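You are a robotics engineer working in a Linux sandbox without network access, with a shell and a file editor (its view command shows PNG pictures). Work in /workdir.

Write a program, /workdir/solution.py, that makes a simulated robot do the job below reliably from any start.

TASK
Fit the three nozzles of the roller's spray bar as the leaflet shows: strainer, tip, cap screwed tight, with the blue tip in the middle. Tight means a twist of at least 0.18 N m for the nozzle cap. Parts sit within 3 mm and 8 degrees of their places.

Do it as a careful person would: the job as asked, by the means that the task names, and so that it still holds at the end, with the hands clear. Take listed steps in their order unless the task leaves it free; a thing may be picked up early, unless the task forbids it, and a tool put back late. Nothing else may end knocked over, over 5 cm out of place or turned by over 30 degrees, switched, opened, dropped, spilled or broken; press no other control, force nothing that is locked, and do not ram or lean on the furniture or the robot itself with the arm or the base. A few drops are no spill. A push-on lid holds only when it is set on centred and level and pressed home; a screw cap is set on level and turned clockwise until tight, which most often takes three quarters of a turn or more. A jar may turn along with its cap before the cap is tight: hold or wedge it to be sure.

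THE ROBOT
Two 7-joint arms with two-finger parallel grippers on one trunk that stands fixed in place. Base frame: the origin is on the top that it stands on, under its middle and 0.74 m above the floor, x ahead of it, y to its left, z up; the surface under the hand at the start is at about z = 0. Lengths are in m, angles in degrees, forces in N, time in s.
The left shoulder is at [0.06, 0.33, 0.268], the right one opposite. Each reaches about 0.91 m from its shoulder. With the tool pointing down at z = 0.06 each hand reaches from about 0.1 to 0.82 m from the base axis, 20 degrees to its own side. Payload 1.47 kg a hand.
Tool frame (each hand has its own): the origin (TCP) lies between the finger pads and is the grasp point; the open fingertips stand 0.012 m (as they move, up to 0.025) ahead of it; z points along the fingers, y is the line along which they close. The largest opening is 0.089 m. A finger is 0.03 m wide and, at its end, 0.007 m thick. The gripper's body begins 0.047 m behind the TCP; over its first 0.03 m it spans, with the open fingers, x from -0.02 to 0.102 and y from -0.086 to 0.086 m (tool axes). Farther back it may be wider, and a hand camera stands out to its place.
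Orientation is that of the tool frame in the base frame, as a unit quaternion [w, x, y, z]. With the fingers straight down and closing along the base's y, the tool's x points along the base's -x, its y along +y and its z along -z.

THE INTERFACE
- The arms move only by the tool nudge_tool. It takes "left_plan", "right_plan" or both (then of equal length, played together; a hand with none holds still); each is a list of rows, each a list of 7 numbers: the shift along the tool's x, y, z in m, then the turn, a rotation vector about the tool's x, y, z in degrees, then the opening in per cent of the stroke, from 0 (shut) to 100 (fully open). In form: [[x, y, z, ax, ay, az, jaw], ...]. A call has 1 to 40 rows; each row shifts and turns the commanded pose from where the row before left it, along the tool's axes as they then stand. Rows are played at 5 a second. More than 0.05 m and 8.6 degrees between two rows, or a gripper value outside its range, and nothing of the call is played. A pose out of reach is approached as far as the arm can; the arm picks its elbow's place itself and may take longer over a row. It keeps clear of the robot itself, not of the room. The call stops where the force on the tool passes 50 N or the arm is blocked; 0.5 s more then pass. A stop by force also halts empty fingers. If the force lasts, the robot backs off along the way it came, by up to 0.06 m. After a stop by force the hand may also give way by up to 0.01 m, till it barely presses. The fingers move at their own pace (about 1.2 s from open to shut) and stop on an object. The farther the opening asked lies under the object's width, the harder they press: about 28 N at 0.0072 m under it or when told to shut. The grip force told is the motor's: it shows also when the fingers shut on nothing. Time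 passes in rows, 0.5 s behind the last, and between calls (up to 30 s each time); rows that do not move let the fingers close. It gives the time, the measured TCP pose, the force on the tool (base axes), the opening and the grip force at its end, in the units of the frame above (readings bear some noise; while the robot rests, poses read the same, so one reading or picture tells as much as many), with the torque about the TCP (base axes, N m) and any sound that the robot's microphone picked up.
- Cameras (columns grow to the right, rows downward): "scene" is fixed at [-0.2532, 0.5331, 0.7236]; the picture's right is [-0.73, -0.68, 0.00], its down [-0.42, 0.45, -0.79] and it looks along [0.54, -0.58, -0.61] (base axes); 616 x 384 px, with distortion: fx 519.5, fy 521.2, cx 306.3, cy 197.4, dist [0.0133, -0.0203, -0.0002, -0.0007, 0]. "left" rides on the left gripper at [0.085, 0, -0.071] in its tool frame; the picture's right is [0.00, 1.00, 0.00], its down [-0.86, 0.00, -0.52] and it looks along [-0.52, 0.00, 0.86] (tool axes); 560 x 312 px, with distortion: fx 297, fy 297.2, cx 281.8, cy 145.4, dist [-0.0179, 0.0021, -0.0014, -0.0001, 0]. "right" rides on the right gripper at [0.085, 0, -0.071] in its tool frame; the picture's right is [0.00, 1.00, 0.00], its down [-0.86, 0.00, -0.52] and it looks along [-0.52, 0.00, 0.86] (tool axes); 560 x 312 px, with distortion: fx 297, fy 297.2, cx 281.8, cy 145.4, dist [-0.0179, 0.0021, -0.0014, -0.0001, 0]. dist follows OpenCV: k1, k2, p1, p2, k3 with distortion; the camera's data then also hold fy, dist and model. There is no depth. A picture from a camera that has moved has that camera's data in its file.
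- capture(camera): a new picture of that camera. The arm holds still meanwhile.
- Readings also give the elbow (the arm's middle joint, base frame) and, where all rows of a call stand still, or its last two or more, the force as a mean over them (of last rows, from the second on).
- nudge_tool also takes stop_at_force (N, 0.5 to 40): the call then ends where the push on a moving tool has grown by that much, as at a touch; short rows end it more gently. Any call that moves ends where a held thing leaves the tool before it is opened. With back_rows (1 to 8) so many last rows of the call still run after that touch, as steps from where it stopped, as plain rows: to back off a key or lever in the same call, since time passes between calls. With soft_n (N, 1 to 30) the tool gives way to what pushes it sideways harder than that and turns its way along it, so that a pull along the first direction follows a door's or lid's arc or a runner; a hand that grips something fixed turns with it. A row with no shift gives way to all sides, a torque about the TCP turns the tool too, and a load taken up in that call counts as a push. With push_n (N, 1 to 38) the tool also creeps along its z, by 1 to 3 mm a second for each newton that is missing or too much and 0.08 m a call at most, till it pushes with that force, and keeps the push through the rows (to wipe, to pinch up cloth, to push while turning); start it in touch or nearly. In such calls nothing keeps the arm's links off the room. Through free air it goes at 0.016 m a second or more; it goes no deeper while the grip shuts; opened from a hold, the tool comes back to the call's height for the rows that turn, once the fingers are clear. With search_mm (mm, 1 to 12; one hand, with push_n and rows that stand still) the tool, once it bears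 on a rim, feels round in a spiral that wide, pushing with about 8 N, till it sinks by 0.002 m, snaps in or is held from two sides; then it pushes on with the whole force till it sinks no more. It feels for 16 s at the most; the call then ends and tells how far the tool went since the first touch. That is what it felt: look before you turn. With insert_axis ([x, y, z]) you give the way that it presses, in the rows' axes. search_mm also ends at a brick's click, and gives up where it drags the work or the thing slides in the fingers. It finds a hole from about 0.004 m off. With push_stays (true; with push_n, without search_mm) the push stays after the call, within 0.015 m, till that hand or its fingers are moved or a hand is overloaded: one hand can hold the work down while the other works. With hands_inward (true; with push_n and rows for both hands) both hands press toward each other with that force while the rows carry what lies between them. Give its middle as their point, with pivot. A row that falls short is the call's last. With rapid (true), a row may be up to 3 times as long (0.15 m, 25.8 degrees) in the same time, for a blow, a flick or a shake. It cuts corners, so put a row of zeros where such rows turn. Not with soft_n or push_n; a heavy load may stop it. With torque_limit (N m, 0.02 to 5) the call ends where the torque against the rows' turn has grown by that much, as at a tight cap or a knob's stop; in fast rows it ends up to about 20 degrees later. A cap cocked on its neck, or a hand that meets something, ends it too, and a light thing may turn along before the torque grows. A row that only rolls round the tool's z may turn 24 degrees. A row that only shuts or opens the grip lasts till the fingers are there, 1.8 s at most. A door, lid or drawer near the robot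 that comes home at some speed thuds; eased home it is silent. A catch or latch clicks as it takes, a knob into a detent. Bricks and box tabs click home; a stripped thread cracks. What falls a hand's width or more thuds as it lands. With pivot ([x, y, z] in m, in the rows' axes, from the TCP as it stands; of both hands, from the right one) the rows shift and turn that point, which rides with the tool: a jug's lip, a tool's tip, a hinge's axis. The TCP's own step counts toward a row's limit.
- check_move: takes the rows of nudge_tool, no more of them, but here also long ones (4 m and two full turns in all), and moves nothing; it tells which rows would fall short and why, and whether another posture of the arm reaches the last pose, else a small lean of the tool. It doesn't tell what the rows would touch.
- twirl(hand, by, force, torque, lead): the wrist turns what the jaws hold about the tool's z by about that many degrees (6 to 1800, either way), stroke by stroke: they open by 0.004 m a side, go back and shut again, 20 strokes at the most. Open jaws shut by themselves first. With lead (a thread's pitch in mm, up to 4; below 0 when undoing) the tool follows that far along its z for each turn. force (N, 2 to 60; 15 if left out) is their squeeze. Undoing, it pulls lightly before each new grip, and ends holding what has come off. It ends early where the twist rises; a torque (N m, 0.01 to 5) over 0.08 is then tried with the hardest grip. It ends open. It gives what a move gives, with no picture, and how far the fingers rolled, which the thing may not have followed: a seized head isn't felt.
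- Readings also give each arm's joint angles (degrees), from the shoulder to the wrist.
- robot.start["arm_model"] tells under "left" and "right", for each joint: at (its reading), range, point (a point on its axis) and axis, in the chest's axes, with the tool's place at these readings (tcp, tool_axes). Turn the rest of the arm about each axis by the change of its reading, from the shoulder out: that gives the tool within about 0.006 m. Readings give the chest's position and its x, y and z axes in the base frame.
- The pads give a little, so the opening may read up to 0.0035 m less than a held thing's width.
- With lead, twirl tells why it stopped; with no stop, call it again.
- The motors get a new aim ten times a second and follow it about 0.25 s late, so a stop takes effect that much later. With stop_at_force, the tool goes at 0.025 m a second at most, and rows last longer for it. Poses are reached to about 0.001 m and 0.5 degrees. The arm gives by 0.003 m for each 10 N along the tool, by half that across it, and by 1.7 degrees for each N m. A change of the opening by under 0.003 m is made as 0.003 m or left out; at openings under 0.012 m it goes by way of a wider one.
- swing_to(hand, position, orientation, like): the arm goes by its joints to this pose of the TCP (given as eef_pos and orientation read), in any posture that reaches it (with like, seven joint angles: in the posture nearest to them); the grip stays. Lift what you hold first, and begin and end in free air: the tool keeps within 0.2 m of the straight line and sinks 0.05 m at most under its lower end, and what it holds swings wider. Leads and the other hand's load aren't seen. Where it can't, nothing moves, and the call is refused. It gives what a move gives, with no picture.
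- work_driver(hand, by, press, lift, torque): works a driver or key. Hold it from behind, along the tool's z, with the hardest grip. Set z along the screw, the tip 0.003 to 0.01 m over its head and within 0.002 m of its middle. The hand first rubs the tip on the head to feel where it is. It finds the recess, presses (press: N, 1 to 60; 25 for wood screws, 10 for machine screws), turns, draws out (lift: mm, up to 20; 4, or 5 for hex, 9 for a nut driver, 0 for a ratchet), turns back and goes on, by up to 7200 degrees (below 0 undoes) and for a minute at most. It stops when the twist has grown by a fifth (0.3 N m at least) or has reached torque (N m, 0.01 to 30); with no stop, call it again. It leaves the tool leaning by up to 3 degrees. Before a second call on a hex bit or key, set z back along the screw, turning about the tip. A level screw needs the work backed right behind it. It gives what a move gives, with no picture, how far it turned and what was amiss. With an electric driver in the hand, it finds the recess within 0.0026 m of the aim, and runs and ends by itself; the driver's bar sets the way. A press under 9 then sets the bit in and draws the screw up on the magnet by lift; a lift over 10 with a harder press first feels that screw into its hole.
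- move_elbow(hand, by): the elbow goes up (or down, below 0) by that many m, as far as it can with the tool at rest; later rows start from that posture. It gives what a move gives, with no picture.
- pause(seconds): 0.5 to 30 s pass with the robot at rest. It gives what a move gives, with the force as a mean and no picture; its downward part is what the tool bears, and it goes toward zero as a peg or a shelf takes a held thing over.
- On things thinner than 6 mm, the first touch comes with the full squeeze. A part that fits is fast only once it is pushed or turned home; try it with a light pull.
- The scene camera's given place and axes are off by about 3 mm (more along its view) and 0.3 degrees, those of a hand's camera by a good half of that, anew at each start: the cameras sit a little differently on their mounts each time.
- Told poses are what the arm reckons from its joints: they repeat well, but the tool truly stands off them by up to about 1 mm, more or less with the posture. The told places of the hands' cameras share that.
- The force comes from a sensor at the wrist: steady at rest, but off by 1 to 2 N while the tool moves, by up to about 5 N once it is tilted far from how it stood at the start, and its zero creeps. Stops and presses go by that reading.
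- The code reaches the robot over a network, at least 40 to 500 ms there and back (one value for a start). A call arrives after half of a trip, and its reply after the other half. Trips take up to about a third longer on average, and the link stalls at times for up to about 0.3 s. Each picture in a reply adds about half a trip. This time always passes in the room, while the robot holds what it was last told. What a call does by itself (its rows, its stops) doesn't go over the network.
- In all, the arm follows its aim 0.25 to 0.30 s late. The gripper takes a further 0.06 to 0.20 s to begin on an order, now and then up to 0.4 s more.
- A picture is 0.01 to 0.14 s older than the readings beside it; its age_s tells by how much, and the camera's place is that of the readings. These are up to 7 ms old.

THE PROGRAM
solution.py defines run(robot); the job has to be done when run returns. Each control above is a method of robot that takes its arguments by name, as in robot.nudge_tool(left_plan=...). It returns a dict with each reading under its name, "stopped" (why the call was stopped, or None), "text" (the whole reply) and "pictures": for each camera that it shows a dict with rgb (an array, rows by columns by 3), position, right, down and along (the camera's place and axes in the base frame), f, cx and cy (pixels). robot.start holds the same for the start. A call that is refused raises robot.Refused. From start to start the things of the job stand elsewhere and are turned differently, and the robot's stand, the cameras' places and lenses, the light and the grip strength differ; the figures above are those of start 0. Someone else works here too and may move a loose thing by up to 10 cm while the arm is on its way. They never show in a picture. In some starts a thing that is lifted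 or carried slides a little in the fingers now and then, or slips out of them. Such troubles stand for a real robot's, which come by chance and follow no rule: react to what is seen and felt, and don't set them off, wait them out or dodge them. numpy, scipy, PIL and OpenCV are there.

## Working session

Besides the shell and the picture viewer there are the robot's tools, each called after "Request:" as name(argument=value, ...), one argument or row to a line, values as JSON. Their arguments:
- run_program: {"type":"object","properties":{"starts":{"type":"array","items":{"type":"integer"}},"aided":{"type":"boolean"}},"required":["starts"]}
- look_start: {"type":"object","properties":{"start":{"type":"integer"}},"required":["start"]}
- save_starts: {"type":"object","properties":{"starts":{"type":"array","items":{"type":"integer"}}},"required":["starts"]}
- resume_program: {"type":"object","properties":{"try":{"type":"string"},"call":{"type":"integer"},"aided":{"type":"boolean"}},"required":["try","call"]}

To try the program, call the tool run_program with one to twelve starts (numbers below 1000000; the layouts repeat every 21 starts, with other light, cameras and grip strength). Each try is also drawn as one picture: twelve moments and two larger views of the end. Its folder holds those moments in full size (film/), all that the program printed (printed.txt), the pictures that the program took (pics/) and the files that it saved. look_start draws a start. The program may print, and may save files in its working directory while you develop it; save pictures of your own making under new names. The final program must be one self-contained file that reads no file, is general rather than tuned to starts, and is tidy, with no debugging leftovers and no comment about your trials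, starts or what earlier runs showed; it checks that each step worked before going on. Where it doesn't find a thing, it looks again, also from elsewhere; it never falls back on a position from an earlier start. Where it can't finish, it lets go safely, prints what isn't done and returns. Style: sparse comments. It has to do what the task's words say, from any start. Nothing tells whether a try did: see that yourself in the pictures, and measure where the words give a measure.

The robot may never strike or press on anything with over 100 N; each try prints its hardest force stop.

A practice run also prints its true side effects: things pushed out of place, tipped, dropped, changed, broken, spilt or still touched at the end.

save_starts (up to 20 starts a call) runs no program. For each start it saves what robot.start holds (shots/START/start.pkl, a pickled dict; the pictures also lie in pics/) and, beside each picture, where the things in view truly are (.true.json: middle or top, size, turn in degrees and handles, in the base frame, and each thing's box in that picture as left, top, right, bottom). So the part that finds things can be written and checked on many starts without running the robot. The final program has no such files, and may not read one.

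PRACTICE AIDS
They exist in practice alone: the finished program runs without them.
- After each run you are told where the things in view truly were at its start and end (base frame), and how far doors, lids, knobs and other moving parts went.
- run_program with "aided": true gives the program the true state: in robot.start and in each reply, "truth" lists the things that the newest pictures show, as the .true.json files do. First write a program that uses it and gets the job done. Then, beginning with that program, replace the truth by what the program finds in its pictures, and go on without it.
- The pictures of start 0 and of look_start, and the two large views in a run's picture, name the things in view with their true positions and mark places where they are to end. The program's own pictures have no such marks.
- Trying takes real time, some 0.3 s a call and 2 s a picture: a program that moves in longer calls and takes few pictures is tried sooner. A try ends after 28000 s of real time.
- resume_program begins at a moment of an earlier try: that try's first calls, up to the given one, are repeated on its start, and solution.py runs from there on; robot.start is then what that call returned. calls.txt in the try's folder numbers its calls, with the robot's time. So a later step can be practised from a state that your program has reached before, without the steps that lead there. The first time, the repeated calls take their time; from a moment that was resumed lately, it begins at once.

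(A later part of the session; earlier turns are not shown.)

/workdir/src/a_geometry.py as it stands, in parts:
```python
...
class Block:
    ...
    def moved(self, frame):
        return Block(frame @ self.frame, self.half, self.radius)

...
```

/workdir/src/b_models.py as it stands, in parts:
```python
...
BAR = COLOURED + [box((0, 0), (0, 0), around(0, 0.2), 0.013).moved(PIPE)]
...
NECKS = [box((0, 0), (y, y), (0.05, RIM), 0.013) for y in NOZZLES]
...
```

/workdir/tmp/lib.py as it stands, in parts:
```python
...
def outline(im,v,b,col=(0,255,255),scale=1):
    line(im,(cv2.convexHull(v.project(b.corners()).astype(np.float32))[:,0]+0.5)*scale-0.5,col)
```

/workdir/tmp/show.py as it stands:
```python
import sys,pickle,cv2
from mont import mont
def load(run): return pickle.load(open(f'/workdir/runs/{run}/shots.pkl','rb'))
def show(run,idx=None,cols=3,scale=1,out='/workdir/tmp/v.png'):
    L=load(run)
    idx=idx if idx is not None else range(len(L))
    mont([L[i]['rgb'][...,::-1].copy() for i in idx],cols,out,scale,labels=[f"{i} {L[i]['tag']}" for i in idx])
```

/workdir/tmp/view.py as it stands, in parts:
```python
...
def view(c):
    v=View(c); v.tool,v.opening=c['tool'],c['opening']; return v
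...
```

```bash
cd /workdir && cat src/g_job.py
```

```text
# ---------------------------------------------------------------- the job

# Places in the bar frame to look down on, the likeliest first.
LOOKOUTS = [(-0.04, -0.17), (-0.26, -0.17), (-0.26, 0.17), (-0.04, 0.17), (-0.15, 0.45), (-0.15, -0.45), (-0.12, 0.0),
            (0.06, -0.35), (0.06, 0.0), (0.06, 0.35), (-0.34, 0.42), (-0.34, 0.0), (-0.34, -0.42)]
TIGHT = 0.3  # N m
LEAD = 17  # seconds to get ahead of a part that creeps


class Job:
    def __init__(self, robot):
        self.room = Room()
        self.arms = Arms(robot, self.room)
        self.views = [View(picture) for picture in robot.start["pictures"].values()]
        self.nozzles = {}
        self.tight, self.unsure = set(), set()
        self.wound = [0] * len(NOZZLES)
        self.failed = []
        self.chance = np.random.default_rng(0)
        self.setbacks = self.passed = 0

    # -- finding things

    def place_furniture(self, views):
        bar, score = locate(views, BAR_MARKS, np.eye(4), (0.1, 0.75), (-0.55, 0.55), (-90, 90))
        if score < 2.7:
            return False
        self.room.bar = bar
        self.room.leaflet, _ = locate(views, LEAFLET_MARKS, bar, (0.0, 0.26), (-0.25, 0.25), (-35, 35))
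        return True

    def find_furniture(self):
        """Until the room is known, the hands only rise a little and tilt at the wrist to look round."""
        if self.place_furniture(self.views):
            return True
        for arm in self.arms.both:
            arm.play(arm.rows(shift(z=max(0.35 - arm.tool[2, 3], 0.01)) @ arm.tool))
        wrists = [arm.tool @ shift(z=-0.25) for arm in self.arms.both]
        for pitch in (30, 15, 42):
            for arm, wrist in zip(self.arms.both, wrists):
                arm.play(arm.rows(wrist @ spin("y", pitch) @ shift(z=0.25)))
                self.views.append(arm.look())
            if self.place_furniture(self.views):
                return True
        raise Trouble("the spray bar was not found")

    def whim(self, count):
        """Chance costs that grow with the setbacks, so that a new attempt goes another way."""
        return 0.5 * self.setbacks * self.chance.random(count)

    def look_down(self, place, height, past=()):
        """A picture from above a place, slanting if need be to reach it or to see past some blocks."""
        ways = list(product(range(0, 360, 45), (8, 30, -55)))
        slopes = np.array([place @ spin("z", yaw) @ spin("y", slant) for yaw, slant in ways])
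        costs = [abs(np.sin(np.radians(yaw))) + abs(slant) / 15 for yaw, slant in ways] + self.whim(len(ways))
        if past:
            sights = apply(slopes, list(product([0], [0], np.arange(0.03, 0.12, 0.01))))
            costs += 5 * ramp(np.min([block.distance(sights) for block in past], axis=(0, 2)), 0.02, 0.005)
        return self.arms.look_from(slopes @ shift(z=height) @ DOWN @ inv(LENS), costs)

    def look_out(self, x, y):
        return self.look_down(self.room.bar @ shift(x, y), 0.42)

    def survey(self):
        for arm in self.arms.both:
            arm.park()
        near = list(filter(None, (self.look_out(x, y) for x, y in LOOKOUTS[:4])))
        self.place_furniture(self.views + near)
        for arm in (self.arms.active, self.arms.active.other):
            self.calibrate(arm)
        self.align_bar()
        for view in near:
            self.room.note(view)
        for x, y in LOOKOUTS[4:]:
            if len(self.room.loose) < len(self.room.wanted()) and (view := self.look_out(x, y)):
                self.room.note(view)
        return True

    def calibrate(self, arm):
        """Look at each bare nozzle from two sides, for its place and for the true place of the camera."""
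        sightings = []
        for index, y in enumerate(NOZZLES):
            nozzle = self.room.bar @ shift(0, y, RIM)
            for side in (90, -90)[::(-1) ** index]:
                yaws = np.arange(-60, 61, 20)
                tools = [nozzle @ spin("z", side + yaw) @ shift(0.05 * (index == 1), 0, 0.06) @ DOWN for yaw in yaws]
                view = self.arms.look_from(tools, abs(yaws) / 20, [arm])
                bore = None if view is None else find_bore(view, nozzle[:3, 3])
                if bore is not None:
                    sightings.append((index, view, bore))
        if len(sightings) < 2:
            return

        def misses(values):
            result = [0.15 * values[:3]]
            for index, view, bore in sightings:
                ray, offset = bore - view.camera[:3, 3], view.tool[:3, :3] @ values[:3]
                result.append((bore + offset - ray * offset[2] / ray[2])[:2] - values[3 + 2 * index:5 + 2 * index])
            return np.concatenate(result) * 1000

        start = apply(self.room.bar, [(0, y, 0) for y in NOZZLES])[:, :2].ravel()
        solution = least_squares(misses, np.concatenate([np.zeros(3), start]), x_scale=0.001, loss="soft_l1")
        arm.mount = arm.mount + solution.x[:3]
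        for (index, _, _), miss in zip(sightings, solution.fun[3:].reshape(-1, 2)):
            if norm(miss) < 1.2:
                self.nozzles[arm, index] = solution.x[3 + 2 * index:5 + 2 * index]

    def align_bar(self):
        if not all(self.serving(index) for index in range(len(NOZZLES))):
            raise Trouble("the three bare nozzles were not all found")
        along, middle = np.polyfit([NOZZLES[index] for _, index in self.nozzles], list(self.nozzles.values()), 1)
        self.room.bar = flat(*middle, heading(along) - 90)

    def serving(self, index):
        return [arm for arm in self.arms.both if (arm, index) in self.nozzles]

    def find(self, kind):
        """A loose part of a kind, just seen from near."""
        lookouts = list(LOOKOUTS)
        while True:
            hand = self.arms.active.tool[:3, 3]
            parts = [part for part in self.room.loose if part.kind is kind]
            parts.sort(key=lambda part: norm(part.middle - hand) + ramp(part.score, 0.75, 0.55))
            if parts:
                part = parts[self.passed % len(parts)]
                self.room.loose.remove(part)
                view = self.look_down(flat(*part.middle[:2], heading(self.room.bar[:, 0])), 0.26, self.room.furniture())
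                if view and (seen := self.room.follow(part, view, 0.02)):
                    return seen
            elif lookouts:
                if view := self.look_out(*lookouts.pop(0)):
                    self.room.note(view)
            else:
                self.setbacks += 5
                raise Trouble(f"no {kind.name} was found")

    def sight(self, arm, part):
        seen = self.room.follow(part, arm.look(), 0.12)
        if seen is None:
            raise Trouble(f"the {part.kind.name} is not where it was")
        return seen

    def watch(self, arm, part):
        """Where to meet a part: one that has fallen over may creep along."""
        first = self.sight(arm, part)
        if first.tilt < 5:
            return first
        begin = arm.clock
        arm.call("pause", seconds=2)
        second = self.sight(arm, first)
        speed = (second.middle - first.middle) * (1, 1, 0) / (arm.clock - begin)
        if not 0.0004 < norm(speed) < 0.004:
            return second
        ahead = second.moved(pose(speed * LEAD))
        ahead.due = arm.clock + LEAD
        self.room.loose[self.room.loose.index(second)] = ahead
        return ahead

    # -- handling

    def failures_like(self, grasp):
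        gaps = (gap(tool, grasp.tool) for tool in self.failed)
        return sum(distance < 0.02 and angle < 25 for distance, angle in gaps)

    def pick(self, part, grasps, arms=None):
        """Take a part with the best grasp that is free; whether there was one."""
        seen_from = None
        for _ in range(5):
            options = list(grasps(part))
            costs = np.array([option.cost + 2 * self.failures_like(option) for option in options])
            if seen_from is None:
                costs += self.whim(len(costs))
            else:
                costs += [gap(seen_from, option.tool)[1] / 30 for option in options]
            paths = [[above(option.tool, distance) for distance in (0.07, 0.03, 0)] for option in options]
            openings = [part.kind.gape(option.width) for option in options]
            choice = self.arms.approach(paths, costs, openings, [part], arms)
            if choice is None:
                return False
            arm = self.arms.active
            if seen_from is not None:
                distance, angle = gap(seen_from, arm.tool)
                if angle < 25 and (arm.clock < part.due - 5 if part.due else distance < 0.015):
                    self.take(arm, part, options[choice])
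                    return True
            seen_from, part = arm.tool, self.watch(arm, part)
        raise Trouble(f"the {part.kind.name} does not keep its place")

    def take(self, arm, part, grasp):
        name, opening, aside = part.kind.name, arm.jaws, np.eye(4)
        self.failed.append(grasp.tool)
        try:
            if arm.feel(grasp.tool, 5, 0.003):
                raise Trouble(f"the fingers met something beside the {name}")
            arm.expect(grasp.tool)
            if part.due > arm.clock + 1.3:
                arm.call("pause", seconds=part.due - arm.clock - 0.8)
            miss = (inv(arm.tool) @ grasp.tool)[:3, 3] * (1, 0, 1)
            arm.set_jaws(grasp.narrowest - SQUEEZE)
            if not arm.holds() or arm.opening > grasp.width + 0.002:
                arm.set_jaws(opening)
                raise Trouble(f"the {name} was not gripped as meant")
            arm.load = part.moved(pose(miss) @ inv(grasp.tool))
            self.room.loose.remove(part)
            self.failed.clear()
            aside = self.room.way_out(part)
            if aside[:3, 3].any():
                arm.feel(shift(z=0.003) @ aside @ grasp.tool, 4, 0.002)
        finally:
            arm.retreat(aside @ above(grasp.tool))

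    def load_has_slid(self, arm):
        """Measure where the part sits in the fingers; whether it has left its place there."""
        view, axes = arm.look(), arm.tool[:3, :3]
        if not arm.holds():
            raise Trouble(f"the {arm.load.kind.name} slipped out of the fingers")
        meant = arm.load.moved(view.tool)
        near = refit(view, meant, (0.003, 0.001, 0, 0, 0, 0), axes)
        leaning = refit(view, near, (0.003, 0.001, 0, 0, 20, 0), axes)
        tilted = leaning.score > near.score + 0.08 and gap(leaning.frame, near.frame)[1] > 7
        slid = tilted or near.score < 0.25 or norm(near.middle - meant.middle) > 0.0025
        seen = leaning if tilted else near if slid else meant.moved(pose((near.middle - meant.middle) / 2))
        arm.load = seen.moved(inv(view.tool))
        return slid

    def free_spots(self, arm, arms):
        """Spots of the bench that one of these arms can reach, with their costs, the best first."""
        spots = apply(self.room.bar, list(product(np.arange(-0.25, -0.05, 0.02), np.arange(-0.3, 0.31, 0.02), [0.0])))
        room = np.min([block.distance(spots) for block in self.room.blocks()], axis=0)
        stretch = np.min([abs(norm(spots - other.chain.foot, axis=1) - 0.42) for other in arms], axis=0)
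        costs = 6 * ramp(room, 0.07, 0.02) + 4 * ramp(stretch, 0.08, 0.25) + norm(spots - arm.tool[:3, 3], axis=1)
        for foot in (np.zeros(3), arm.chain.foot, arm.other.chain.foot):
            costs += 4 * ramp(norm(spots - foot, axis=1), 0.26, 0.14)
        return [(costs[index], spots[index]) for index in np.argsort(costs)[:60:4]]

    def put_down(self, arm, arms):
        """Set the held part on the bench, as upright as may be and with room to take it again."""
        self.load_has_slid(arm)
        kind, places, costs = arm.load.kind, [], []
        spots = [(cost, flat(*spot[:2], yaw)) for cost, spot in self.free_spots(arm, arms) for yaw in range(0, 360, 30)]
        pitches = [*resting_pitches(arm.load), *range(-45, 46, 15)]
        settings = sorted((setting(arm.load, arm.opening, pitch) for pitch in pitches), key=lambda way: way[0])
        for cost, tool in settings[:3]:
            part = arm.load.moved(tool)
            again = min(shifting_grasps(part) if part.tilt > 50 else (), key=lambda grasp: grasp.cost, default=None)
            extra = np.array([cost for cost, _ in spots])
            if again:
                hands = apply(np.array([spot for _, spot in spots]) @ again.tool, hand_points(kind.gape(again.width)))
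                cramped = (self.room.distance(hands) < np.minimum(hands[..., 2], 0.01)).any(1)
                extra += 3 * cramped + self.chance.random(len(spots))
            places += [spot @ tool for _, spot in spots]
            costs += list(cost + extra)
        opening = kind.gape(arm.opening)
        paths = [[shift(z=0.045) @ place, shift(z=0.002) @ place] for place in places]
        choice = self.arms.approach(paths, costs, opening, arms=[arm])
        if choice is None:
            raise Trouble(f"there is no room to set the {kind.name} down")
        try:
            for height, force, pace in ((0.018, 3, 0.003), (-0.008, 2, 0.0008)):
                if arm.feel(shift(z=height) @ places[choice], force, pace):
                    break
            self.room.loose.append(arm.load.moved(arm.tool))
            arm.load = None
            arm.set_jaws(opening)
        finally:
            arm.retreat(above(places[choice]))

    def recover(self, arms):
        arm = self.arms.active
        if arm.load is not None and not arm.holds():
            self.room.loose.append(resting(arm.load.kind, 0).moved(shift(*arm.tool[:2, 3])))
            arm.load = None
        if arm.load is not None:
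            self.put_down(arm, arms)

    # -- fitting

    def set_on(self, arm, index):
        kind = arm.load.kind
        seat = shift(*self.nozzles[arm, index], kind.seat)
        rise = RIM + 0.04 - kind.seat
        opening = kind.gape(arm.opening)
        turns = [seat @ spin("z", yaw) for yaw in range(0, 360, 15)]
        paths = [[shift(z=z) @ turn @ inv(arm.load.frame) for z in (rise, 0)] for turn in turns]
        self.unsure.add(index)
        choice = self.arms.approach(paths, 0, opening, [index], [arm])
        if choice is None:
            raise Trouble(f"the {arm.name} hand cannot reach nozzle {index + 1}")
        if self.load_has_slid(arm):
            raise Trouble(f"the {kind.name} slid in the fingers")
        goal = turns[choice] @ inv(arm.load.frame)
        self.wound[index] = 0
        try:
            self.feel_in(arm, goal)
            arm.load = None
            arm.set_jaws(opening)
        finally:
            arm.retreat(shift(z=rise if arm.load else 0.045) @ goal)
        part = seen_on(arm.look(), Part(kind, turns[choice]))
        if not sits(part):
            raise Trouble(f"the {kind.name} does not sit on nozzle {index + 1}")
        self.room.fitted[index].append(part)
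        self.unsure.remove(index)

    def feel_in(self, arm, goal):
        """Lower the held part onto its nozzle, feeling for the opening."""
        kind = arm.load.kind
        entry = shift(z=kind.entry - kind.seat) @ goal
        for _ in range(3):
            arm.feel(entry, 3, 0.002)
            arm.play(arm.still() * 2, push_n=6, search_mm=3)
            if not arm.holds():
                raise Trouble(f"the {kind.name} slipped out of the fingers")
            if arm.tool[2, 3] - goal[2, 3] < kind.play:
                return
            arm.retreat(shift(z=0.02) @ entry)
            if self.load_has_slid(arm):
                break
        raise Trouble(f"the {kind.name} did not go onto the nozzle")

    def fit(self, kind, index):
        """Fit a part; failing that, move it to a better place, or move a neighbour that hems it in."""
        if self.pick(self.find(kind), fitting_grasps, self.serving(index)):
            self.set_on(self.arms.active, index)
        elif not self.pick(part := self.find(kind), shifting_grasps):
            self.passed += 1
            for other in sorted(self.room.loose, key=lambda other: norm(other.middle - part.middle)):
                if 0.015 < norm(other.middle - part.middle) < 0.1 and self.pick(other, shifting_grasps):
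                    break

    def look_at(self, index):
        """A new picture of a nozzle, and the uppermost part that sits on it or None."""
        top = self.room.bar @ shift(0, NOZZLES[index], RIM + 0.06)
        tools = [top @ spin("z", yaw) @ DOWN for yaw in range(0, 360, 30)]
        view = self.arms.look_from(tools, self.chance.random(len(tools)), self.serving(index))
        if view is None:
            raise Trouble(f"nozzle {index + 1} cannot be seen")
        places = [flat(*self.nozzles[self.arms.active, index], yaw) for yaw in (0, 45, 90, 135)]
        for step in STEPS[self.stage(index)::-1]:
            guesses = [Part(step[index], place @ shift(z=step[index].seat)) for place in places]
            part = max((seen_on(view, guess) for guess in guesses), key=lambda part: part.score)
            if sits(part):
                return view, part
        return view, None

    def take_off(self, kind, index):
        """Pinch off whatever lies askew on a nozzle in the place of a part."""
        arm, hold = self.arms.active, kind.holds[0]
        part = Part(kind, shift(*self.nozzles[arm, index], kind.seat + 0.005))
        grips = [grasp_pose(part.frame, hold, yaw) for yaw in range(0, 360, 30)]
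        choice = self.arms.approach([[above(grip), grip] for grip in grips], 0, 0.064, [index], [arm])
        if choice is None:
            return
        if not arm.feel(grips[choice], 5, 0.003):
            arm.set_jaws(hold[1] - SQUEEZE)
        if arm.holds():
            arm.load = part.moved(inv(grips[choice]))
        arm.retreat(above(grips[choice]))
        self.recover(self.serving(index))

    def inspect(self, index):
        """Find out what a nozzle holds after a setback."""
        fitted, kinds = self.room.fitted[index], [step[index] for step in STEPS]
        view, part = self.look_at(index)
        if len(fitted) < len(kinds) and not (part and part.kind is kinds[len(fitted)]):
            self.take_off(kinds[len(fitted)], index)
            view, part = self.look_at(index)
        if part:
            fitted[kinds.index(part.kind):] = [part]
        elif find_bore(view, self.nozzles[self.arms.active, index]) is not None:
            fitted.clear()
        else:
            raise Trouble(f"it is not clear what nozzle {index + 1} holds")
        self.unsure.remove(index)

    def stroke(self, index):
        """Grip the cap anew and turn it clockwise as far as the hand can."""
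        cap, hold = self.room.fitted[index][-1], CAP.holds[0]
        arms = sorted(self.serving(index), key=lambda arm: arm is not self.arms.active)
        yaws = np.array([-25, 0, 25, 155, 180, 205])
        self.unsure.add(index)
        for length, arm in product((180, 120, 60, 30), arms):
            seated = flat(*self.nozzles[arm, index], heading(cap.frame[:, 0])) @ shift(z=CAP.seat)
            grips = [grasp_pose(seated, hold, yaw) for yaw in yaws]
            turns = [spin("z", turn) for turn in range(0, length + 1, 15)]
            paths = [[shift(z=0.045) @ grip, *(grip @ turns)] for grip in grips]
            choice = self.arms.approach(paths, abs(wrap(yaws, 180)) / 100, 0.056, [index], [arm])
            if choice is not None:
                break
        else:
            raise Trouble("no hand can turn the cap")
        try:
            if arm.feel(grips[choice], 5, 0.004):
                raise Trouble("the fingers met something beside the cap")
            slack = arm.reading("moment")[2]
            arm.set_jaws(hold[1] - SQUEEZE)
            if abs(arm.opening - hold[1]) > 0.004:
                raise Trouble("the cap was not gripped as meant")
            turned, tight = self.turn(arm, length, slack)
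            if tight and self.wound[index] + turned < 270:
                arm.play(arm.roll(-6) * int(turned // 6) + arm.still(), push_n=3)
                raise Trouble("the cap bound before it was screwed down")
        finally:
            arm.set_jaws(0.056)
            arm.retreat(shift(z=0.045) @ arm.tool)
        self.wound[index] += turned
        cap = seen_on(arm.look(), Part(CAP, seated @ spin("z", -turned)))
        if not sits(cap):
            raise Trouble(f"the cap does not sit on nozzle {index + 1}")
        self.room.fitted[index][-1] = cap
        self.unsure.remove(index)
        if tight:
            self.tight.add(index)

    def turn(self, arm, length, slack):
        """Roll the hand clockwise, pressing lightly; how far it went, and whether the cap became tight."""
        begin = heading(arm.tool[:, 0])
        stopped = arm.play(arm.roll(6) * (length // 6), push_n=5, torque_limit=0.15)
        for _ in range(length // 2):
            turned = (begin - heading(arm.tool[:, 0]) + 30) % 360 - 30
            tight = arm.reading("moment")[2] - slack >= TIGHT
            if tight or not stopped or turned >= length:
                break
            arm.play(arm.roll(2.5) + arm.still())
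        return turned, tight

    # -- the whole job

    def stage(self, index):
        """How many parts a nozzle holds, and one more once its cap is tight."""
        return len(self.room.fitted[index]) + (index in self.tight)

    def advance(self, index, goal):
        self.recover(self.serving(index))
        if index in self.unsure:
            self.inspect(index)
        elif self.stage(index) < len(STEPS):
            self.fit(STEPS[self.stage(index)][index], index)
        else:
            self.stroke(index)
        return self.stage(index) >= goal

    def persist(self, patience, step, *arguments):
        """Repeat a step until it reports success or has failed too often."""
        self.setbacks = self.passed = 0
        for _ in range(5 * patience):
            try:
                if step(*arguments):
                    return True
            except Trouble as trouble:
                print(f"Setback: {trouble}.")
                self.setbacks += 1
            if self.setbacks + self.passed >= patience:
                break
        return False

    def work(self):
        if not self.persist(1, self.find_furniture):
            return
        if self.persist(3, self.survey):
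            for goal, index in product((1, 2, 4), range(len(NOZZLES))):
                self.persist(16, self.advance, index, goal)
        self.persist(3, self.leave)

    def leave(self):
        """Empty the hand and raise it clear, with a last look at the caps."""
        self.recover(self.arms.both)
        view = self.look_out(-0.03, 0) if self.tight else None
        if view is None:
            self.arms.active.park()
        else:
            self.tight = {index for index in self.tight if seen_on(view, self.room.fitted[index][-1]).score > 0.4}
        return True

    def undone(self):
        for index, parts in enumerate(self.room.fitted):
            missing = [step[index].name for step in STEPS[len(parts):]]
            if missing:
                yield f"nozzle {index + 1} lacks its {', '.join(missing)}"
            elif index not in self.tight:
                yield f"the cap of nozzle {index + 1} is not tight"


def run(robot):
    job = Job(robot)
    job.work()
    undone = "; ".join(job.undone())
    print(f"Not done: {undone}." if undone else "All three nozzles are fitted and tight.")
```

```bash
cd /workdir && cat src/c_vision.py
```

```text
# ---------------------------------------------------------------- seeing

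def ramp(values, low, high):
    return np.clip((values - low) / (high - low), 0, 1)


class View:
    """A picture, with its camera and its colours told apart."""

    def __init__(self, picture):
        self.rgb = np.asarray(picture["rgb"])
        axes = np.array([picture["right"], picture["down"], picture["along"]]).T
        self.camera = pose(picture["position"], Rotation.from_matrix(axes).as_matrix())
        self.focal = np.array([picture["f"], picture.get("fy", picture["f"])])
        self.centre = np.array([picture["cx"], picture["cy"]])
        self.tool, self.opening = None, STROKE
        self.lens = np.array(picture.get("dist", np.zeros(5)), float)
        r, g, b = cv2.split(cv2.GaussianBlur(self.rgb.astype(np.float32), (0, 0), 0.6))
        top = np.maximum(np.maximum(r, g), b) + 10
        usual = np.percentile(top, 60)
        self.light = np.log((r + g + b) / 3 + 6)
        relative = self.light - cv2.GaussianBlur(self.light, (0, 0), 20)
        tint = (top - 10 - np.minimum(np.minimum(r, g), b)) / top
        sallow = (3 * g - 2 * r - b) / top
        self.maps = {
            "green": ramp((g - np.maximum(r, b)) / top, 0.05, 0.25),
            "red": ramp((r - g - abs(g - b)) / top, 0.15, 0.45),
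            "blue": ramp((b - np.maximum(r, g)) / top, 0.13, 0.33),
            "yellow": ramp((g - b - 0.5 * abs(r - g)) / np.clip(top, 0.7 * usual, 1.2 * usual), 0.21, 0.38),
            "dark": ramp(-relative, 0.1, 0.6) * ramp(r - b, 25, 5),
            "grey": ramp(tint, 0.8 * np.median(tint), 0.5 * np.median(tint)),
            "pale": ramp(tint, 0.28, 0.14) * ramp(relative, -0.15, 0.15),
            "glare": np.maximum(ramp(top / usual, 1.1, 1.25) * ramp(tint, 0.5, 0.4),
                                ramp(top / usual, 0.75, 0.95) * ramp(sallow - np.median(sallow), 0.04, 0.1)),
        }

    def project(self, points):
        local = (points - self.camera[:3, 3]) @ self.camera[:3, :3]
        x, y = np.moveaxis(local[..., :2] / local[..., 2:].clip(1e-3), -1, 0).clip(-3, 3)
        k1, k2, p1, p2, k3 = self.lens
        r2 = (x * x + y * y).clip(None, 1.6)
        scale = 1 + r2 * (k1 + r2 * (k2 + r2 * k3))
        bent = (x * scale + 2 * p1 * x * y + p2 * (r2 + 2 * x * x), y * scale + 2 * p2 * x * y + p1 * (r2 + 2 * y * y))
        return np.stack(bent, -1) * self.focal + self.centre

    def sample(self, image, points, mode="constant"):
        pixels = self.project(points)
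        return map_coordinates(image, [pixels[..., 1], pixels[..., 0]], order=1, mode=mode)

    def on_level(self, pixel, height):
        matrix = np.array([[self.focal[0], 0, self.centre[0]], [0, self.focal[1], self.centre[1]], [0, 0, 1]])
        ideal = cv2.undistortPoints(np.array([[pixel]], float), matrix, self.lens)[0, 0]
        ray = self.camera[:3, :3] @ [*ideal, 1]
        return self.camera[:3, 3] + ray * (height - self.camera[2, 3]) / min(ray[2], -1e-3)

    def cover(self, blocks, margin):
        """Which pixels show none of the blocks."""
        clear = np.ones(self.light.shape, np.float32)
        for block in blocks:
            outline = cv2.convexHull(np.rint(self.project(block.corners(margin))).astype(np.int32))
            cv2.fillConvexPoly(clear, outline, 0)
        return clear

    def past_fingers(self):
        return self.cover([block.moved(self.tool) for block in fingers(self.opening)], 0.0005)

    def scale(self, point):
        """Pixels to the metre at a point."""
        return self.focal[0] / max((point - self.camera[:3, 3]) @ self.camera[:3, 2], 0.02)

    def detail(self, point):
        """Pixels to the metre along the bench, the worst way."""
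        ray = self.camera[:3, 3] - point
        return self.focal[0] * ray[2] / (ray @ ray)


def locate(views, marks, frame, x_span, y_span, yaw_span, pitch=0.005, reach=0.36):
    """The pose on the bench, within spans in a frame, at which the marks match the views best."""
    pad = int(reach / pitch)
    xs, ys = (np.arange(low - pad * pitch, high + pad * pitch, pitch) for low, high in (x_span, y_span))
    size = (len(xs) - 2 * pad, len(ys) - 2 * pad)
    plans = {}
    for colour, height in {mark[:2] for mark in marks}:
        grid = apply(frame, np.stack(np.broadcast_arrays(xs[:, None], ys, height), -1))
        plan = sum(view.sample(view.maps[colour], grid) for view in views)
        plans[colour, height] = cv2.GaussianBlur(plan, (0, 0), 1.2)
    guesses = []
    for yaw in np.arange(*yaw_span, 1.5):
        total = np.zeros(size)
        for colour, height, weight, places in marks:
            for i, j in pad + np.rint(np.array(places) @ spin("z", yaw)[:2, :2].T / pitch).astype(int):
                total += weight / len(places) * plans[colour, height][i:i + size[0], j:j + size[1]]
        i, j = np.unravel_index(total.argmax(), size)
        guesses.append((total[i, j], xs[pad + i], ys[pad + j], yaw))
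    score, x, y, yaw = max(guesses)
    return frame @ flat(x, y, yaw), score


def find_bore(view, guess):
    """The middle of a bare nozzle's black bore near a guess, or None."""
    middle = np.array([*guess[:2], BORE_HEIGHT])
    for span, pitch in ((0.014, 0.0007), (0.0008, 0.0001)):
        steps = np.arange(-span, span + pitch / 2, pitch)
        middles = middle + list(product(steps, steps, [0]))
        inner, outer = (view.sample(view.light, middles[:, None] + circle(BORE + step, 0, 48), "nearest")
                        for step in (-0.001, 0.001))
        contrast = np.tanh((outer - inner) / 0.6).mean(1)
        middle = middles[contrast.argmax()]
    return middle if contrast.max() > 0.35 else None


class Patch:
    """The piece of a picture round a part, in which its drawn shape is held against its colour."""

    def __init__(self, view, colour, clear, place):
        clear = np.maximum(clear, colour > 0.3)
        self.view, self.scale = view, view.scale(place)
        half = int(0.045 * self.scale) + 3
        middle = np.rint(view.project(place)).astype(int)
        self.corner, self.size = middle - half, 2 * half + 1
        crop = np.hstack([np.eye(2), -self.corner[:, None]])
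        self.seen, self.clear, self.glare = (cv2.warpAffine(image, crop, (self.size,) * 2)
                                             for image in (colour, clear, view.maps["glare"] * (1 - colour)))
        self.brush = cv2.getStructuringElement(cv2.MORPH_ELLIPSE, (2 * int(0.004 * self.scale + 1) + 1,) * 2)

    def draw(self, part):
        fine = 4 if self.size < 120 else 2
        canvas = np.zeros((self.size * fine,) * 2, np.uint8)
        points = (self.view.project(part.points()) - self.corner + 0.5) * fine - 0.5
        cuts = np.cumsum([len(piece) for piece, _ in part.kind.pieces])[:-1]
        pixels = np.split(np.rint(points * 16).astype(np.int32), cuts)
        facing = np.sign((self.view.camera[:3, 3] - part.middle) @ part.frame[:3, 2])
        for index in np.argsort([facing * piece[:, 2].mean() for piece, _ in part.kind.pieces]):
            cv2.fillConvexPoly(canvas, cv2.convexHull(pixels[index]), 255 * part.kind.pieces[index][1], cv2.LINE_8, 4)
        return cv2.resize(canvas, (self.size,) * 2, interpolation=cv2.INTER_AREA).astype(np.float32) / 255

    def telling(self, part):
        """How much each pixel counts; glare may whiten the top of a tip or cap."""
        return self.clear if part.kind is STRAINER else self.clear * (1 - 0.85 * self.glare)

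    def shown(self, part):
        """The share of the part that nothing hides."""
        shape = self.draw(part)
        return float((shape * self.clear).sum() / (shape.sum() + 1e-6))

    def score(self, part):
        """The overlap of shape and colour."""
        shape = self.draw(part)
        near = cv2.dilate(shape, self.brush) * self.telling(part)
        return float((np.minimum(shape, self.seen) * near).sum() / ((np.maximum(shape, self.seen) * near).sum() + 1))

    def hollow(self, part):
        """From -1 to 1, whether a part's mouth looks darker than its rim; 0 if it faces away."""
        height, *radii = part.kind.mouth
        sight = apply(inv(part.frame), [self.view.camera[:3, 3]])[0] - (0, 0, height)
        rim, inside = (self.view.sample(self.view.light, apply(part.frame, circle(radius, height)), "nearest")
                       for radius in radii)
        facing = np.sign(height - part.kind.height / 2) * sight[2] / norm(sight)
        return (2 * ramp(np.median(rim - inside), 0.08, 0.3) - 1) * ramp(facing, 0.2, 0.5)

    def belief(self, part):
        """The score, weighed by what speaks for this way of resting."""
        belief = self.score(part) + (0.04 + 0.3 * (1 - self.shown(part)) if part.tilt < 5 else 0)
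        if part.kind.mouth:
            belief += 0.15 * self.hollow(part)
        if part.kind is STRAINER:
            mesh = apply(part.frame, [(0, 0, z) for z in np.linspace(0.005, 0.02, 6)])
            metal = sum(self.view.sample(self.view.maps[name], mesh, "nearest") for name in ("grey", "green", "dark"))
            belief -= 0.2 * (1 - metal.clip(0, 1).mean())
        return belief

    def slide(self, part):
        """The part, moved level to where its shape matches best and still covers the middle of the patch."""
        shape = self.draw(part)
        stencil = shape - 0.5 * (cv2.dilate(shape, self.brush) - shape)
        votes = cv2.filter2D((2 * self.seen - 1) * self.telling(part), -1, stencil, borderType=cv2.BORDER_CONSTANT)
        covering = cv2.dilate((shape[::-1, ::-1] > 0.3).astype(np.uint8), None)
        move = np.array(cv2.minMaxLoc(votes, covering)[3]) - self.size // 2
        return part.moved(pose(self.view.on_level(self.view.project(part.middle) + move, part.middle[2]) - part.middle))

    def fit(self, part, leeway, axes=np.eye(3)):
        """Adjust a part's pose by about the leeway: m along the axes, then degrees about them."""
        pivot, leeway = pose(part.middle, axes), np.array(leeway, float)
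        free = np.flatnonzero(leeway)
        steps = np.repeat([0.6 / self.scale, 4.0], 3)[free]
        weights = (cv2.dilate(self.draw(part), self.brush, iterations=2) > 0) * self.telling(part)

        def posed(values):
            motion = np.zeros(6)
            motion[free] = values * steps
            turn = Rotation.from_rotvec(motion[3:], degrees=True).as_matrix()
            return part.moved(pivot @ pose(motion[:3], turn) @ inv(pivot))

        def misses(values):
            difference = cv2.GaussianBlur((self.draw(posed(values)) - self.seen) * weights, (0, 0), 1.0)
            return np.concatenate([difference.ravel(), values * steps / leeway[free]])

        values = np.zeros(len(free))
        for _ in range(12):
            slopes = np.stack([misses(values + unit) - misses(values - unit) for unit in np.eye(len(free))], 1) / 2
            move = np.linalg.lstsq(slopes, -misses(values), rcond=None)[0]
            values += move / max(1, abs(move).max() / 4)
            if abs(move).max() < 0.05:
                break
        result = posed(values)
        result.score = self.score(result)
        return result


def refit(view, part, leeway, axes=np.eye(3), hidden=()):
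    """A part's pose, adjusted to a hand's picture; as it was if the picture cannot show it."""
    patch = Patch(view, view.maps[part.kind.colour], view.past_fingers() * view.cover(hidden, 0.001), part.middle)
    return patch.fit(part, leeway, axes) if patch.shown(part) > 0.4 else part


def seen_on(view, part):
    """A part on a nozzle, at the height and turn that a picture shows."""
    axes = spin("z", heading(view.tool[:, 0]))[:3, :3]
    return refit(view, part, (0, 0.002, 0.005, 0, 0, 40 * part.kind.winged), axes)


def sits(part):
    return part.score > 0.4 and part.frame[2, 3] < part.kind.seat + 0.004


def floor_under(part, bar):
    """The height on which a part stands at its place: the bench, a rack, its foot or the floor of a hole."""
    x, y, _ = apply(inv(bar), [part.middle])[0]
    for rack, foot in zip(RACKS, RACK_FEET):
        if rack.distance(np.array([x, y, 0.002])) < 0:
            hole = wrap(abs(y) - RACK_Y, RACK_PITCH)
            return RACK_FLOOR if np.hypot(x - RACK_X, hole) < 0.008 and part.tilt < 10 else 2 * rack.half[2]
        if foot.distance(np.array([x, y, 0.002])) < 0.002:
            return RACK_FLOOR
    return 0.0


def fit_loose(patch, kind, pixel, bar):
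    """The way of resting that best explains a patch of a kind's colour."""
    guesses = []
    for tilt in kind.rests:
        level = tilt % 180 == 0
        yaws = (range(0, 180, 20) if kind.winged else [0]) if level else range(0, 360, 20)
        parts = [resting(kind, tilt, roll).moved(spin("z", yaw))
                 for yaw, roll in product(yaws, (0, 50, 90, 130) if kind.winged and not level else [0])]
        parts = [patch.slide(part.moved(shift(*patch.view.on_level(pixel, part.middle[2])[:2]))) for part in parts]
        guesses.append(max(((patch.belief(part), part) for part in parts), key=lambda guess: guess[0]))
    fits = []
    for (belief, part), floor in product(guesses, (0.0, RACK_FLOOR, *(2 * rack.half[2] for rack in RACKS))):
        middle = patch.view.on_level(patch.view.project(part.middle), part.middle[2] + floor)
        raised = part.moved(pose(middle - part.middle))
        if belief > max(0.35, max(guess[0] for guess in guesses) - 0.2) and floor in (0, floor_under(raised, bar)):
            fit = patch.fit(raised, (0.01, 0.01, 0, 0, 0, 40 * (kind.winged or 5 < part.tilt < 175)))
            fits.append((patch.belief(fit) - 0.1 * (floor_under(fit, bar) != floor), fit))
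    return max(fits, key=lambda fit: fit[0])[1] if fits else None


def find_loose(view, clear, plain, bar, kinds):
    """The parts of these kinds on the bench, given which pixels are clear and which hold nothing of like colour."""
    found = []
    for kind in kinds:
        colour = view.maps[kind.colour] * plain
        left = (colour > 0.5).astype(np.uint8)
        for _ in range(12):
            _, labels, stats, _ = cv2.connectedComponentsWithStats(left)
            if len(stats) < 2 or stats[1:, 4].max() < 12:
                break
            blob = labels == 1 + stats[1:, 4].argmax()
            depth = cv2.distanceTransform(blob.astype(np.uint8), cv2.DIST_L2, 3)
            pixel = np.array(cv2.minMaxLoc(depth)[3], float)
            place = view.on_level(pixel, kind.height / 2)
            x, y, _ = apply(inv(bar), [place])[0]
            size = blob.sum() / (np.pi * (kind.radius * view.scale(place)) ** 2)
            part = None
            if -0.48 < x < 0.26 and abs(y) < 0.75 and 0.25 < size < 6:
                patch = Patch(view, colour, clear, place)
                part = fit_loose(patch, kind, pixel, bar)
            if (part and part.score > 0.55 and patch.shown(part) > 0.6
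                    and all(norm(part.middle - known.middle) > 0.015 for known in found)):
                part.detail = view.detail(part.middle) * patch.shown(part) ** 2
                found.append(part)
                left *= view.cover(part.blocks(), 0.001).astype(np.uint8)
            else:
                left[blob] = 0
    return found
```

```bash
cd /workdir/tmp && cat lib.py x_side.py t35.py mock.py build.sh x_drop.py; ls ../runs | tail -5; ls ../runs/049*/ ../runs/049*/pics
```

```text
import glob,pickle,json,sys
def code(): return ''.join(open(f).read() for f in sorted(glob.glob('/workdir/src/[a-y]_*.py')))
open('/workdir/tmp/sol.py','w').write(code())
from sol import *
from mont import mont
from truth import truth
def start(s): return pickle.load(open(f'/workdir/shots/{s}/start.pkl','rb'))
def line(im,pts,col=(0,255,255),closed=True): cv2.polylines(im,[np.round(np.array(pts)*16).astype(np.int32)],closed,col,1,cv2.LINE_AA,4)
def outline(im,v,b,col=(0,255,255),scale=1):
    line(im,(cv2.convexHull(v.project(b.corners()).astype(np.float32))[:,0]+0.5)*scale-0.5,col)

# test hook: side views of the bar
def work(self):
    self.find_furniture(); self.survey()
    for y in (-0.085, 0.03, 0.14):
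        self.look_down(self.room.bar @ shift(0, y), 0.26, self.room.furniture())
    for yaw, slant, h in ((0, -65, 0.22), (-45, -60, 0.2), (45, -60, 0.2)):
        self.arms.look_from([self.room.bar @ shift(0, 0, 0.02) @ spin("z", yaw) @ spin("y", slant) @ shift(z=h) @ DOWN @ inv(LENS)], [0])
Job.work = work
Job.undone = lambda self: ['test']
from mock import *
import multiprocessing as mp, time
TB=pickle.load(open('layouts.pkl','rb'))
def feasible(job,p):
    for name,gr in (('fit',fitting_grasps),('shift',shifting_grasps)):
        o=list(gr(p))
        if not o: continue
        paths=np.array([[above(g.tool,d) for d in (0.07,0.03,0)] for g in o]); costs=np.array([g.cost for g in o]); op=np.array([p.kind.gape(g.width) for g in o])
        r=next(job.arms.options(paths,costs,op,[p],job.arms.both),None)
        if r is not None: return name
    return 'NONE'
def one(seed):
    rng=np.random.default_rng(seed); n=int(rng.integers(21)); m=Mock(n); job=Job(m); room=job.room; room.bar,room.leaflet=TB[n]
    for a in job.arms.both: a.rest=ASIDE[0]
    T=[t for t in truth(n) if t['name'] in KINDS]
    while True:
        t=T[rng.integers(len(T))]; k=KINDS[t['name']]; a=rng.uniform(0,7); r=rng.uniform(0.04,0.1)
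        tilt=0 if k is CAP or rng.random()<0.4 else (82 if k is STRAINER else 110)
        p=resting(k,tilt).moved(flat(t['centre'][0]+r*np.cos(a),t['centre'][1]+r*np.sin(a),rng.uniform(0,360)))
        P=p.points(); feet=min(norm((p.middle-f)[:2]) for f in (np.zeros(3),*[a.chain.foot for a in job.arms.both]))
        x=apply(inv(room.bar),[p.middle])[0]
        if min(b.distance(P).min() for b in room.blocks())>0.002 and feet>0.085 and x[0]>-0.36: break
    room.loose=[p]; t0=time.time(); f=feasible(job,p)
    return f,n,k.name,tilt,(x[:2]*1e3).round().astype(int).tolist(),round(feet*1e3),round(time.time()-t0)
if __name__=='__main__':
    R=mp.Pool(2).map(one,range(int(sys.argv[1]),int(sys.argv[2])),1)
    import collections; print(collections.Counter(r[0] for r in R))
    for r in R:
        if r[0]=='NONE': print(r)
"""kinematic mock: no physics; vision replaced by the truth"""
import lib, sol, numpy as np, pickle
from lib import *
B=pickle.load(open('/workdir/tmp/bars.pkl','rb'))
KINDS={'nozzle strainer':STRAINER,'red spray tip':RED,'blue spray tip':BLUE,'nozzle cap':CAP}
class Refused(Exception): pass
class Mock:
    Refused=Refused
    def __init__(s,n):
        s.start=start(n); s.r={k:v for k,v in s.start.items() if k!='pictures'}; s.r['stopped']=None; s.n=0; s.looks=0
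        chest=pose(s.r['chest position'],np.array(s.r['chest axes']).T)
        s.chain={h:Chain(s.start['arm_model'][h],chest) for h in('left','right')}
        s.width=None
    def put(s,h,q):
        T=s.chain[h].tools(q)[0]; s.r[h+'_eef_pos']=T[:3,3]; s.r[h+'_orientation']=np.roll(Rotation.from_matrix(T[:3,:3]).as_quat(),1); s.r[h+'_joint angles']=np.array(q); s.n+=1
    def tool(s,h): return pose(s.r[h+'_eef_pos'],Rotation.from_quat(np.roll(s.r[h+'_orientation'],-1)).as_matrix())
    def swing_to(s,hand,position,orientation,like):
        s.put(hand,np.array(like)); return dict(s.r)
    def pause(s,seconds): return dict(s.r)
    def nudge_tool(s,**k):
        h='left' if 'left_plan' in k else 'right'; T=s.tool(h); q=np.array(s.r[h+'_joint angles'])
        for row in k[h+'_plan']:
            T=T@pose(row[:3],Rotation.from_rotvec(row[3:6],degrees=True).as_matrix()); q=s.chain[h].solve(T[None],q)[0][0]
        s.put(h,q); s.r[h+'_gripper_width']=row[6]/100*STROKE
        return dict(s.r)
def furniture(n):
    bar=B[n][0]; yaw=round(heading(bar[:,0])/45)*45; bar=flat(*bar[:2,3].round(2),yaw)
    L=[t for t in truth(n) if 'leaflet' in t['name']][0]
    y=wrap(L['yaw']+90-yaw,180)+yaw
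    return bar,flat(*L['centre'][:2],y)@shift(-0.0965+0.027)
#!/bin/bash
# usage: build.sh [extra.py]  (dev build)   |   build.sh final
cd /workdir
if [ "$1" = final ]; then cat src/[a-y]_*.py > solution.py; else cat src/[a-y]_*.py tmp/dev.py "$@" > solution.py; fi
python -c "import ast;ast.parse(open('/workdir/solution.py').read())" && wc -l solution.py

_set_on = Job.set_on
DROPPED = set()
def set_on(self, arm, index):
    key = (arm.load.kind.name, index)
    rng = np.random.default_rng(int(abs(self.robot.start['left_eef_pos'][0]) * 1e6) + len(DROPPED))
    if key not in DROPPED:
        DROPPED.add(key)
        tools = [self.room.bar @ flat(rng.uniform(-0.16, -0.07), rng.uniform(-0.2, 0.2), rng.uniform(0, 360)) @ shift(z=rng.uniform(0.12, 0.17)) @ DOWN @ spin('x', rng.uniform(-30, 30)) @ spin('y', rng.uniform(-30, 30)) for _ in range(20)]
        self.arms.approach(np.array(tools)[:, None], 0, arm.opening, arms=[arm])
        j = arm.jaws; arm.set_jaws(j + 0.02); arm.set_jaws(j)
        print(' DROP', key); raise Trouble('dev drop')
    return _set_on(self, arm, index)
Job.set_on = set_on
Job.stroke = lambda self, index: True
_print = print
def print(*a):
    if 'dev drop' not in str(a[0]): _print(*a)
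048_start227
048_start228
048_start229
048_start230
049_start210
../runs/049_start210/:
calls.txt
film
film.png
log.txt
pics
printed.txt
shots.pkl
solution.py

../runs/049_start210/pics:
000_left.json
000_left.png
000_right.json
000_right.png
000_scene.json
000_scene.png
010_right.json
010_right.png
014_right.json
014_right.png
027_left.json
027_left.png
030_left.json
030_left.png
034_left.json
034_left.png
038_left.json
038_left.png
041_left.json
041_left.png
045_left.json
045_left.png
048_left.json
048_left.png
052_left.json
052_left.png
062_right.json
062_right.png
066_right.json
066_right.png
069_right.json
069_right.png
073_right.json
073_right.png
076_right.json
076_right.png
080_right.json
080_right.png
084_right.json
084_right.png
087_right.json
087_right.png
091_right.json
091_right.png
094_right.json
094_right.png
```

```bash
cd /workdir/tmp && cat dev.py view.py; tail -30 ../runs/049_start210/log.txt
```

```text
# ======== development hooks
import pickle, time, traceback
np.set_printoptions(precision=4, suppress=True, linewidth=200)
LOG = []
say = print
_log = open('log.txt', 'w')
def print(*a):
    say(*a, file=_log, flush=True)
    if str(a[0]).startswith(('Setback', 'Nozzle', 'Stopped', 'Not done', 'All three')) and (a, len(LOG)) not in SAID and len(SAID) < 14:
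        SAID.add((a, len(LOG))); say(*a, '@%d' % len(LOG))
SAID = set()
def mm(v): return np.round(np.array(v) * 1e3, 1)
_call = Arm.call
def call(self, control, **k):
    try: r = _call(self, control, **k)
    except Trouble as e:
        print('  !!', self.name, e, k.get('like')); raise
    if control != 'pause':
        o = {a: b for a, b in k.items() if 'plan' not in a and a not in ('hand', 'position', 'orientation', 'like')}
        n = len(k.get(self.name + '_plan', []))
        print('   c%d %5.1f' % (self.robot.n, self.readings['clock']), self.name[0], control[:5], n or '', *o.values(), mm(self.tool[:3, 3]), 'yaw %.1f' % heading(self.tool[:, 0]), 'q', self.joints.round().astype(int), 'w', mm(self.reading('gripper_width')), 'F', self.reading('contact_force'), 'Mz', self.reading('moment')[2], (r or '')[:110], self.readings.get('sound') or '')
        self.readings.pop('sound', None)
    return r
Arm.call = call
_look = Arm.look
class Tap:
    def __init__(s, robot): s._r = robot; s.last = None; s.n = 0
    def __getattr__(s, k):
        a = getattr(s._r, k)
        if k in ('start', 'Refused'): return a
        def f(**kw):
            s.n += 1; r = a(**kw)
            if k == 'capture': s.last = r
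            return r
        return f
def things(t): return [] if t is None else t if isinstance(t, list) else t['things']
def flatpart(p): return (p.kind.name, p.frame, p.score, p.detail)
def look(self):
    v = _look(self); r = self.robot.last
    d = dict(r['pictures'][self.name]); d['position'] = v.camera[:3, 3].copy()
    d.update(tool=v.tool, opening=v.opening, cam=self.name, truth=things(r.get('truth')), bar=self.room.bar, leaflet=self.room.leaflet, tag=traceback.extract_stack()[-2].name,
             load=None if self.load is None else flatpart(self.load), fitted=[[flatpart(p) for p in f] for f in self.room.fitted], loose=[flatpart(p) for p in self.room.loose], call=self.robot.n, fits=[], joints=self.joints)
    LOG.append(d); v.index = len(LOG) - 1; print('   pic', len(LOG) - 1, d['tag'], 'call', self.robot.n)
    return v
Arm.look = look
def tell(view, p):
    s = '%s %s tilt %.0f yaw %.0f sc %.2f' % (p.kind.name, mm(p.middle), p.tilt, heading(p.frame[:, 0]), p.score)
    T = [t for t in LOG[view.index]['truth'] if p.kind.name.split()[0] in t['name']]
    if T:
        t = min(T, key=lambda t: norm(p.middle - t['centre']))
        s += ' | err(tool) %s tilt %s yaw %s' % (mm((p.middle - t['centre']) @ view.tool[:3, :3]), t['tilt'], t['yaw'])
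    return s
_refit = refit
def refit(view, part, leeway, *a, **k):
    p = _refit(view, part, leeway, *a, **k)
    LOG[view.index]['fits'].append((flatpart(part), flatpart(p)))
    print('     refit', tell(view, p), 'moved', mm((p.middle - part.middle) @ view.tool[:3, :3]), '%.1f' % gap(p.frame, part.frame)[1])
    return p
_note = Room.note
def note(self, view):
    before = list(self.loose); _note(self, view)
    for p in self.loose:
        if p not in before and (p.detail > 1100 or p.tilt > 5 or p.score < 0.65): print('     + pic', view.index, tell(view, p), 'det %.0f' % p.detail)
    print('     loose', len(self.loose), 'of', len(self.wanted()))
Room.note = note
def traced(name):
    f = getattr(Job, name)
    def g(self, *a, **k):
        print(' >', name, *[getattr(x, 'name', None) or getattr(x, '__name__', None) or (x.kind.name if isinstance(x, Part) else x if isinstance(x, (int, float)) else '') for x in a])
        return f(self, *a, **k)
    setattr(Job, name, g)
for n in 'calibrate find pick take put_down set_on inspect stroke leave'.split(): traced(n)
_run = run
def run(robot):
    t = time.process_time()
    try: _run(Tap(robot))
    except Exception: say(traceback.format_exc()[-700:])
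    pickle.dump(LOG, open('shots.pkl', 'wb')); print('cpu', time.process_time() - t)
from lib import *
from show import load
import sys
K={k.name:k for k in (STRAINER,RED,BLUE,CAP)}
def part(t): return Part(K[t[0]],*t[1:])
def view(c):
    v=View(c); v.tool,v.opening=c['tool'],c['opening']; return v
def overlay(c,parts,S=3,size=(420,330),centre=None,mask=False):
    v=view(c); im=cv2.resize(v.rgb[...,::-1],None,fx=S,fy=S,interpolation=cv2.INTER_CUBIC)
    if mask and parts:
        m=cv2.resize(v.maps[parts[0].kind.colour],None,fx=S,fy=S); im=np.dstack([(m*255).astype(np.uint8)]*3)
    for b in fingers(v.opening): outline(im,v,b.moved(v.tool),(255,128,0),S)
    for p in parts:
        for pts,sh in p.kind.pieces:
            line(im,(cv2.convexHull(v.project(apply(p.frame,pts)).astype(np.float32))[:,0]+0.5)*S-0.5,(255,0,255))
    if size is None: return im
    return cv2.getRectSubPix(im,size,tuple((v.project(parts[0].middle) if centre is None else np.array(centre))*S))
if __name__=='__main__':
    L=load(sys.argv[1]); ims=[]; lab=[]
    for a in sys.argv[2:]:
        k=int(a.rstrip('mf')); c=L[k]; lab.append(f"{k} {c['tag']}")
        if a.endswith('f') or not c['fits']:
            nxt=L[min(k+1,len(L)-1)]; ims.append(cv2.resize(overlay(c,[part(t) for t in nxt['loose']],1,None),(560,312)))
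        else: ims.append(overlay(c,[part(c['fits'][-1][1])],mask=a.endswith('m')))
    mont(ims,3,'/workdir/tmp/v.png',labels=lab)
   c44  78.8 l swing  [299.4 709.6 893.3] yaw 138.5 q [-56 -14  -1  64  -1  46  33] w 88.7 F [ 0.  -0.5  0.5] Mz 0.07  
   c45  81.1 l swing  [  60.7  584.4 1073.2] yaw -90.4 q [-86 -13  -1  36  -4  44   2] w 88.7 F [-0.1 -0.4  0.3] Mz -0.02  
   c46  83.5 r swing  [ 297.7 -708.2  899.1] yaw -138.6 q [-55 -13  -2  61  -2  47  33] w 88.7 F [ 0.1  4.2 -0.6] Mz -0.39  
   c47  85.8 r swing  [ 545.5 -564.3  647.5] yaw -100.6 q [-25 -14   0  91   0  48  64] w 88.7 F [ 0.3  2.8 -0.3] Mz -0.35  
   c48  88.7 r swing  [ 330.5 -114.9  152.1] yaw -90.2 q [ 38 -18   0 149   0  49 129] w 88.7 F [0.  0.5 0. ] Mz 0.01  
   pic 10 look_from call 50
   c51  95.5 r swing  [ 330.7 -115.1  151.9] yaw 90.0 q [ 40 -18  -2 148   0  50 -51] w 88.7 F [-0.3  0.7  0.2] Mz 0.0  
   pic 11 look_from call 53
   c54  98.1 r swing  [330.  -49.1 151.6] yaw 90.0 q [ 43  -9   3 140   1  49 -44] w 88.7 F [0.1 0.9 0.3] Mz 0.0  
   pic 12 look_from call 56
   c57 104.3 r swing  [329.6  50.2 151.9] yaw -89.8 q [ 47   5   8 125  -1  51 145] w 88.7 F [-0.1  0.7 -0.1] Mz 0.0  
   pic 13 look_from call 59
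   c60 107.0 r swing  [330.  115.7 151.3] yaw -89.8 q [ 58  14   1 112   0  54 149] w 88.7 F [0.1 0.5 0.2] Mz 0.0  
   pic 14 look_from call 62
   c63 113.0 r swing  [329.7 115.1 151.9] yaw 90.1 q [ 56  14   3 112  -1  54 -31] w 88.7 F [0.2 0.5 0.1] Mz 0.0  
   pic 15 look_from call 65
     loose 8 of 9
     loose 9 of 9
     loose 9 of 9
     loose 9 of 9
   c66 119.8 r swing  [222.3 -84.9 118.6] yaw -179.6 q [ 67 -31   1 168 -35  39 -85] w 88.7 F [ 0.1  1.2 -0.2] Mz -0.07  
   pic 16 look_from call 68
   c69 123.5 r swing  [222.7  29.4 118.6] yaw -179.9 q [ 71  -7   3 147 -37  40 -77] w 88.7 F [-0.2  1.2 -0.1] Mz -0.07  
   pic 17 look_from call 71
   c72 126.4 r swing  [222.7 139.7 118.3] yaw -179.8 q [ 76  12   2 124 -35  45 -76] w 88.7 F [0.  1.3 0. ] Mz -0.07  
   pic 18 look_from call 74
   c75 130.2 r swing  [240.    0.7 100.9] yaw 179.8 q [ 74  -7   0 152 -57  40 -59] w 88.7 F [ 0.1  1.3 -0.1] Mz -0.1  
   pic 19 look_from call 77
Not done: test.
cpu 5.756001478
```

```bash
cd /workdir/tmp && cat > t39.py <<'E'
from view import *
L=load('049_start210'); ims=[]
for k in (16,17,18,19):
    c=L[k]; v=view(c); S=2
    im=cv2.resize(v.rgb[...,::-1],None,fx=S,fy=S,interpolation=cv2.INTER_CUBIC)
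    if k in (17,19): ims.append(im.copy())
    if k in (17,19):
        for b in BAR+NECKS: outline(im,v,b.moved(c['bar']),(255,0,255),S)
        ims.append(im)
cv2.imwrite('v.png',np.vstack([np.hstack(ims[:2]),np.hstack(ims[2:])]))
E
python t39.py
```

```text
(no output)
```

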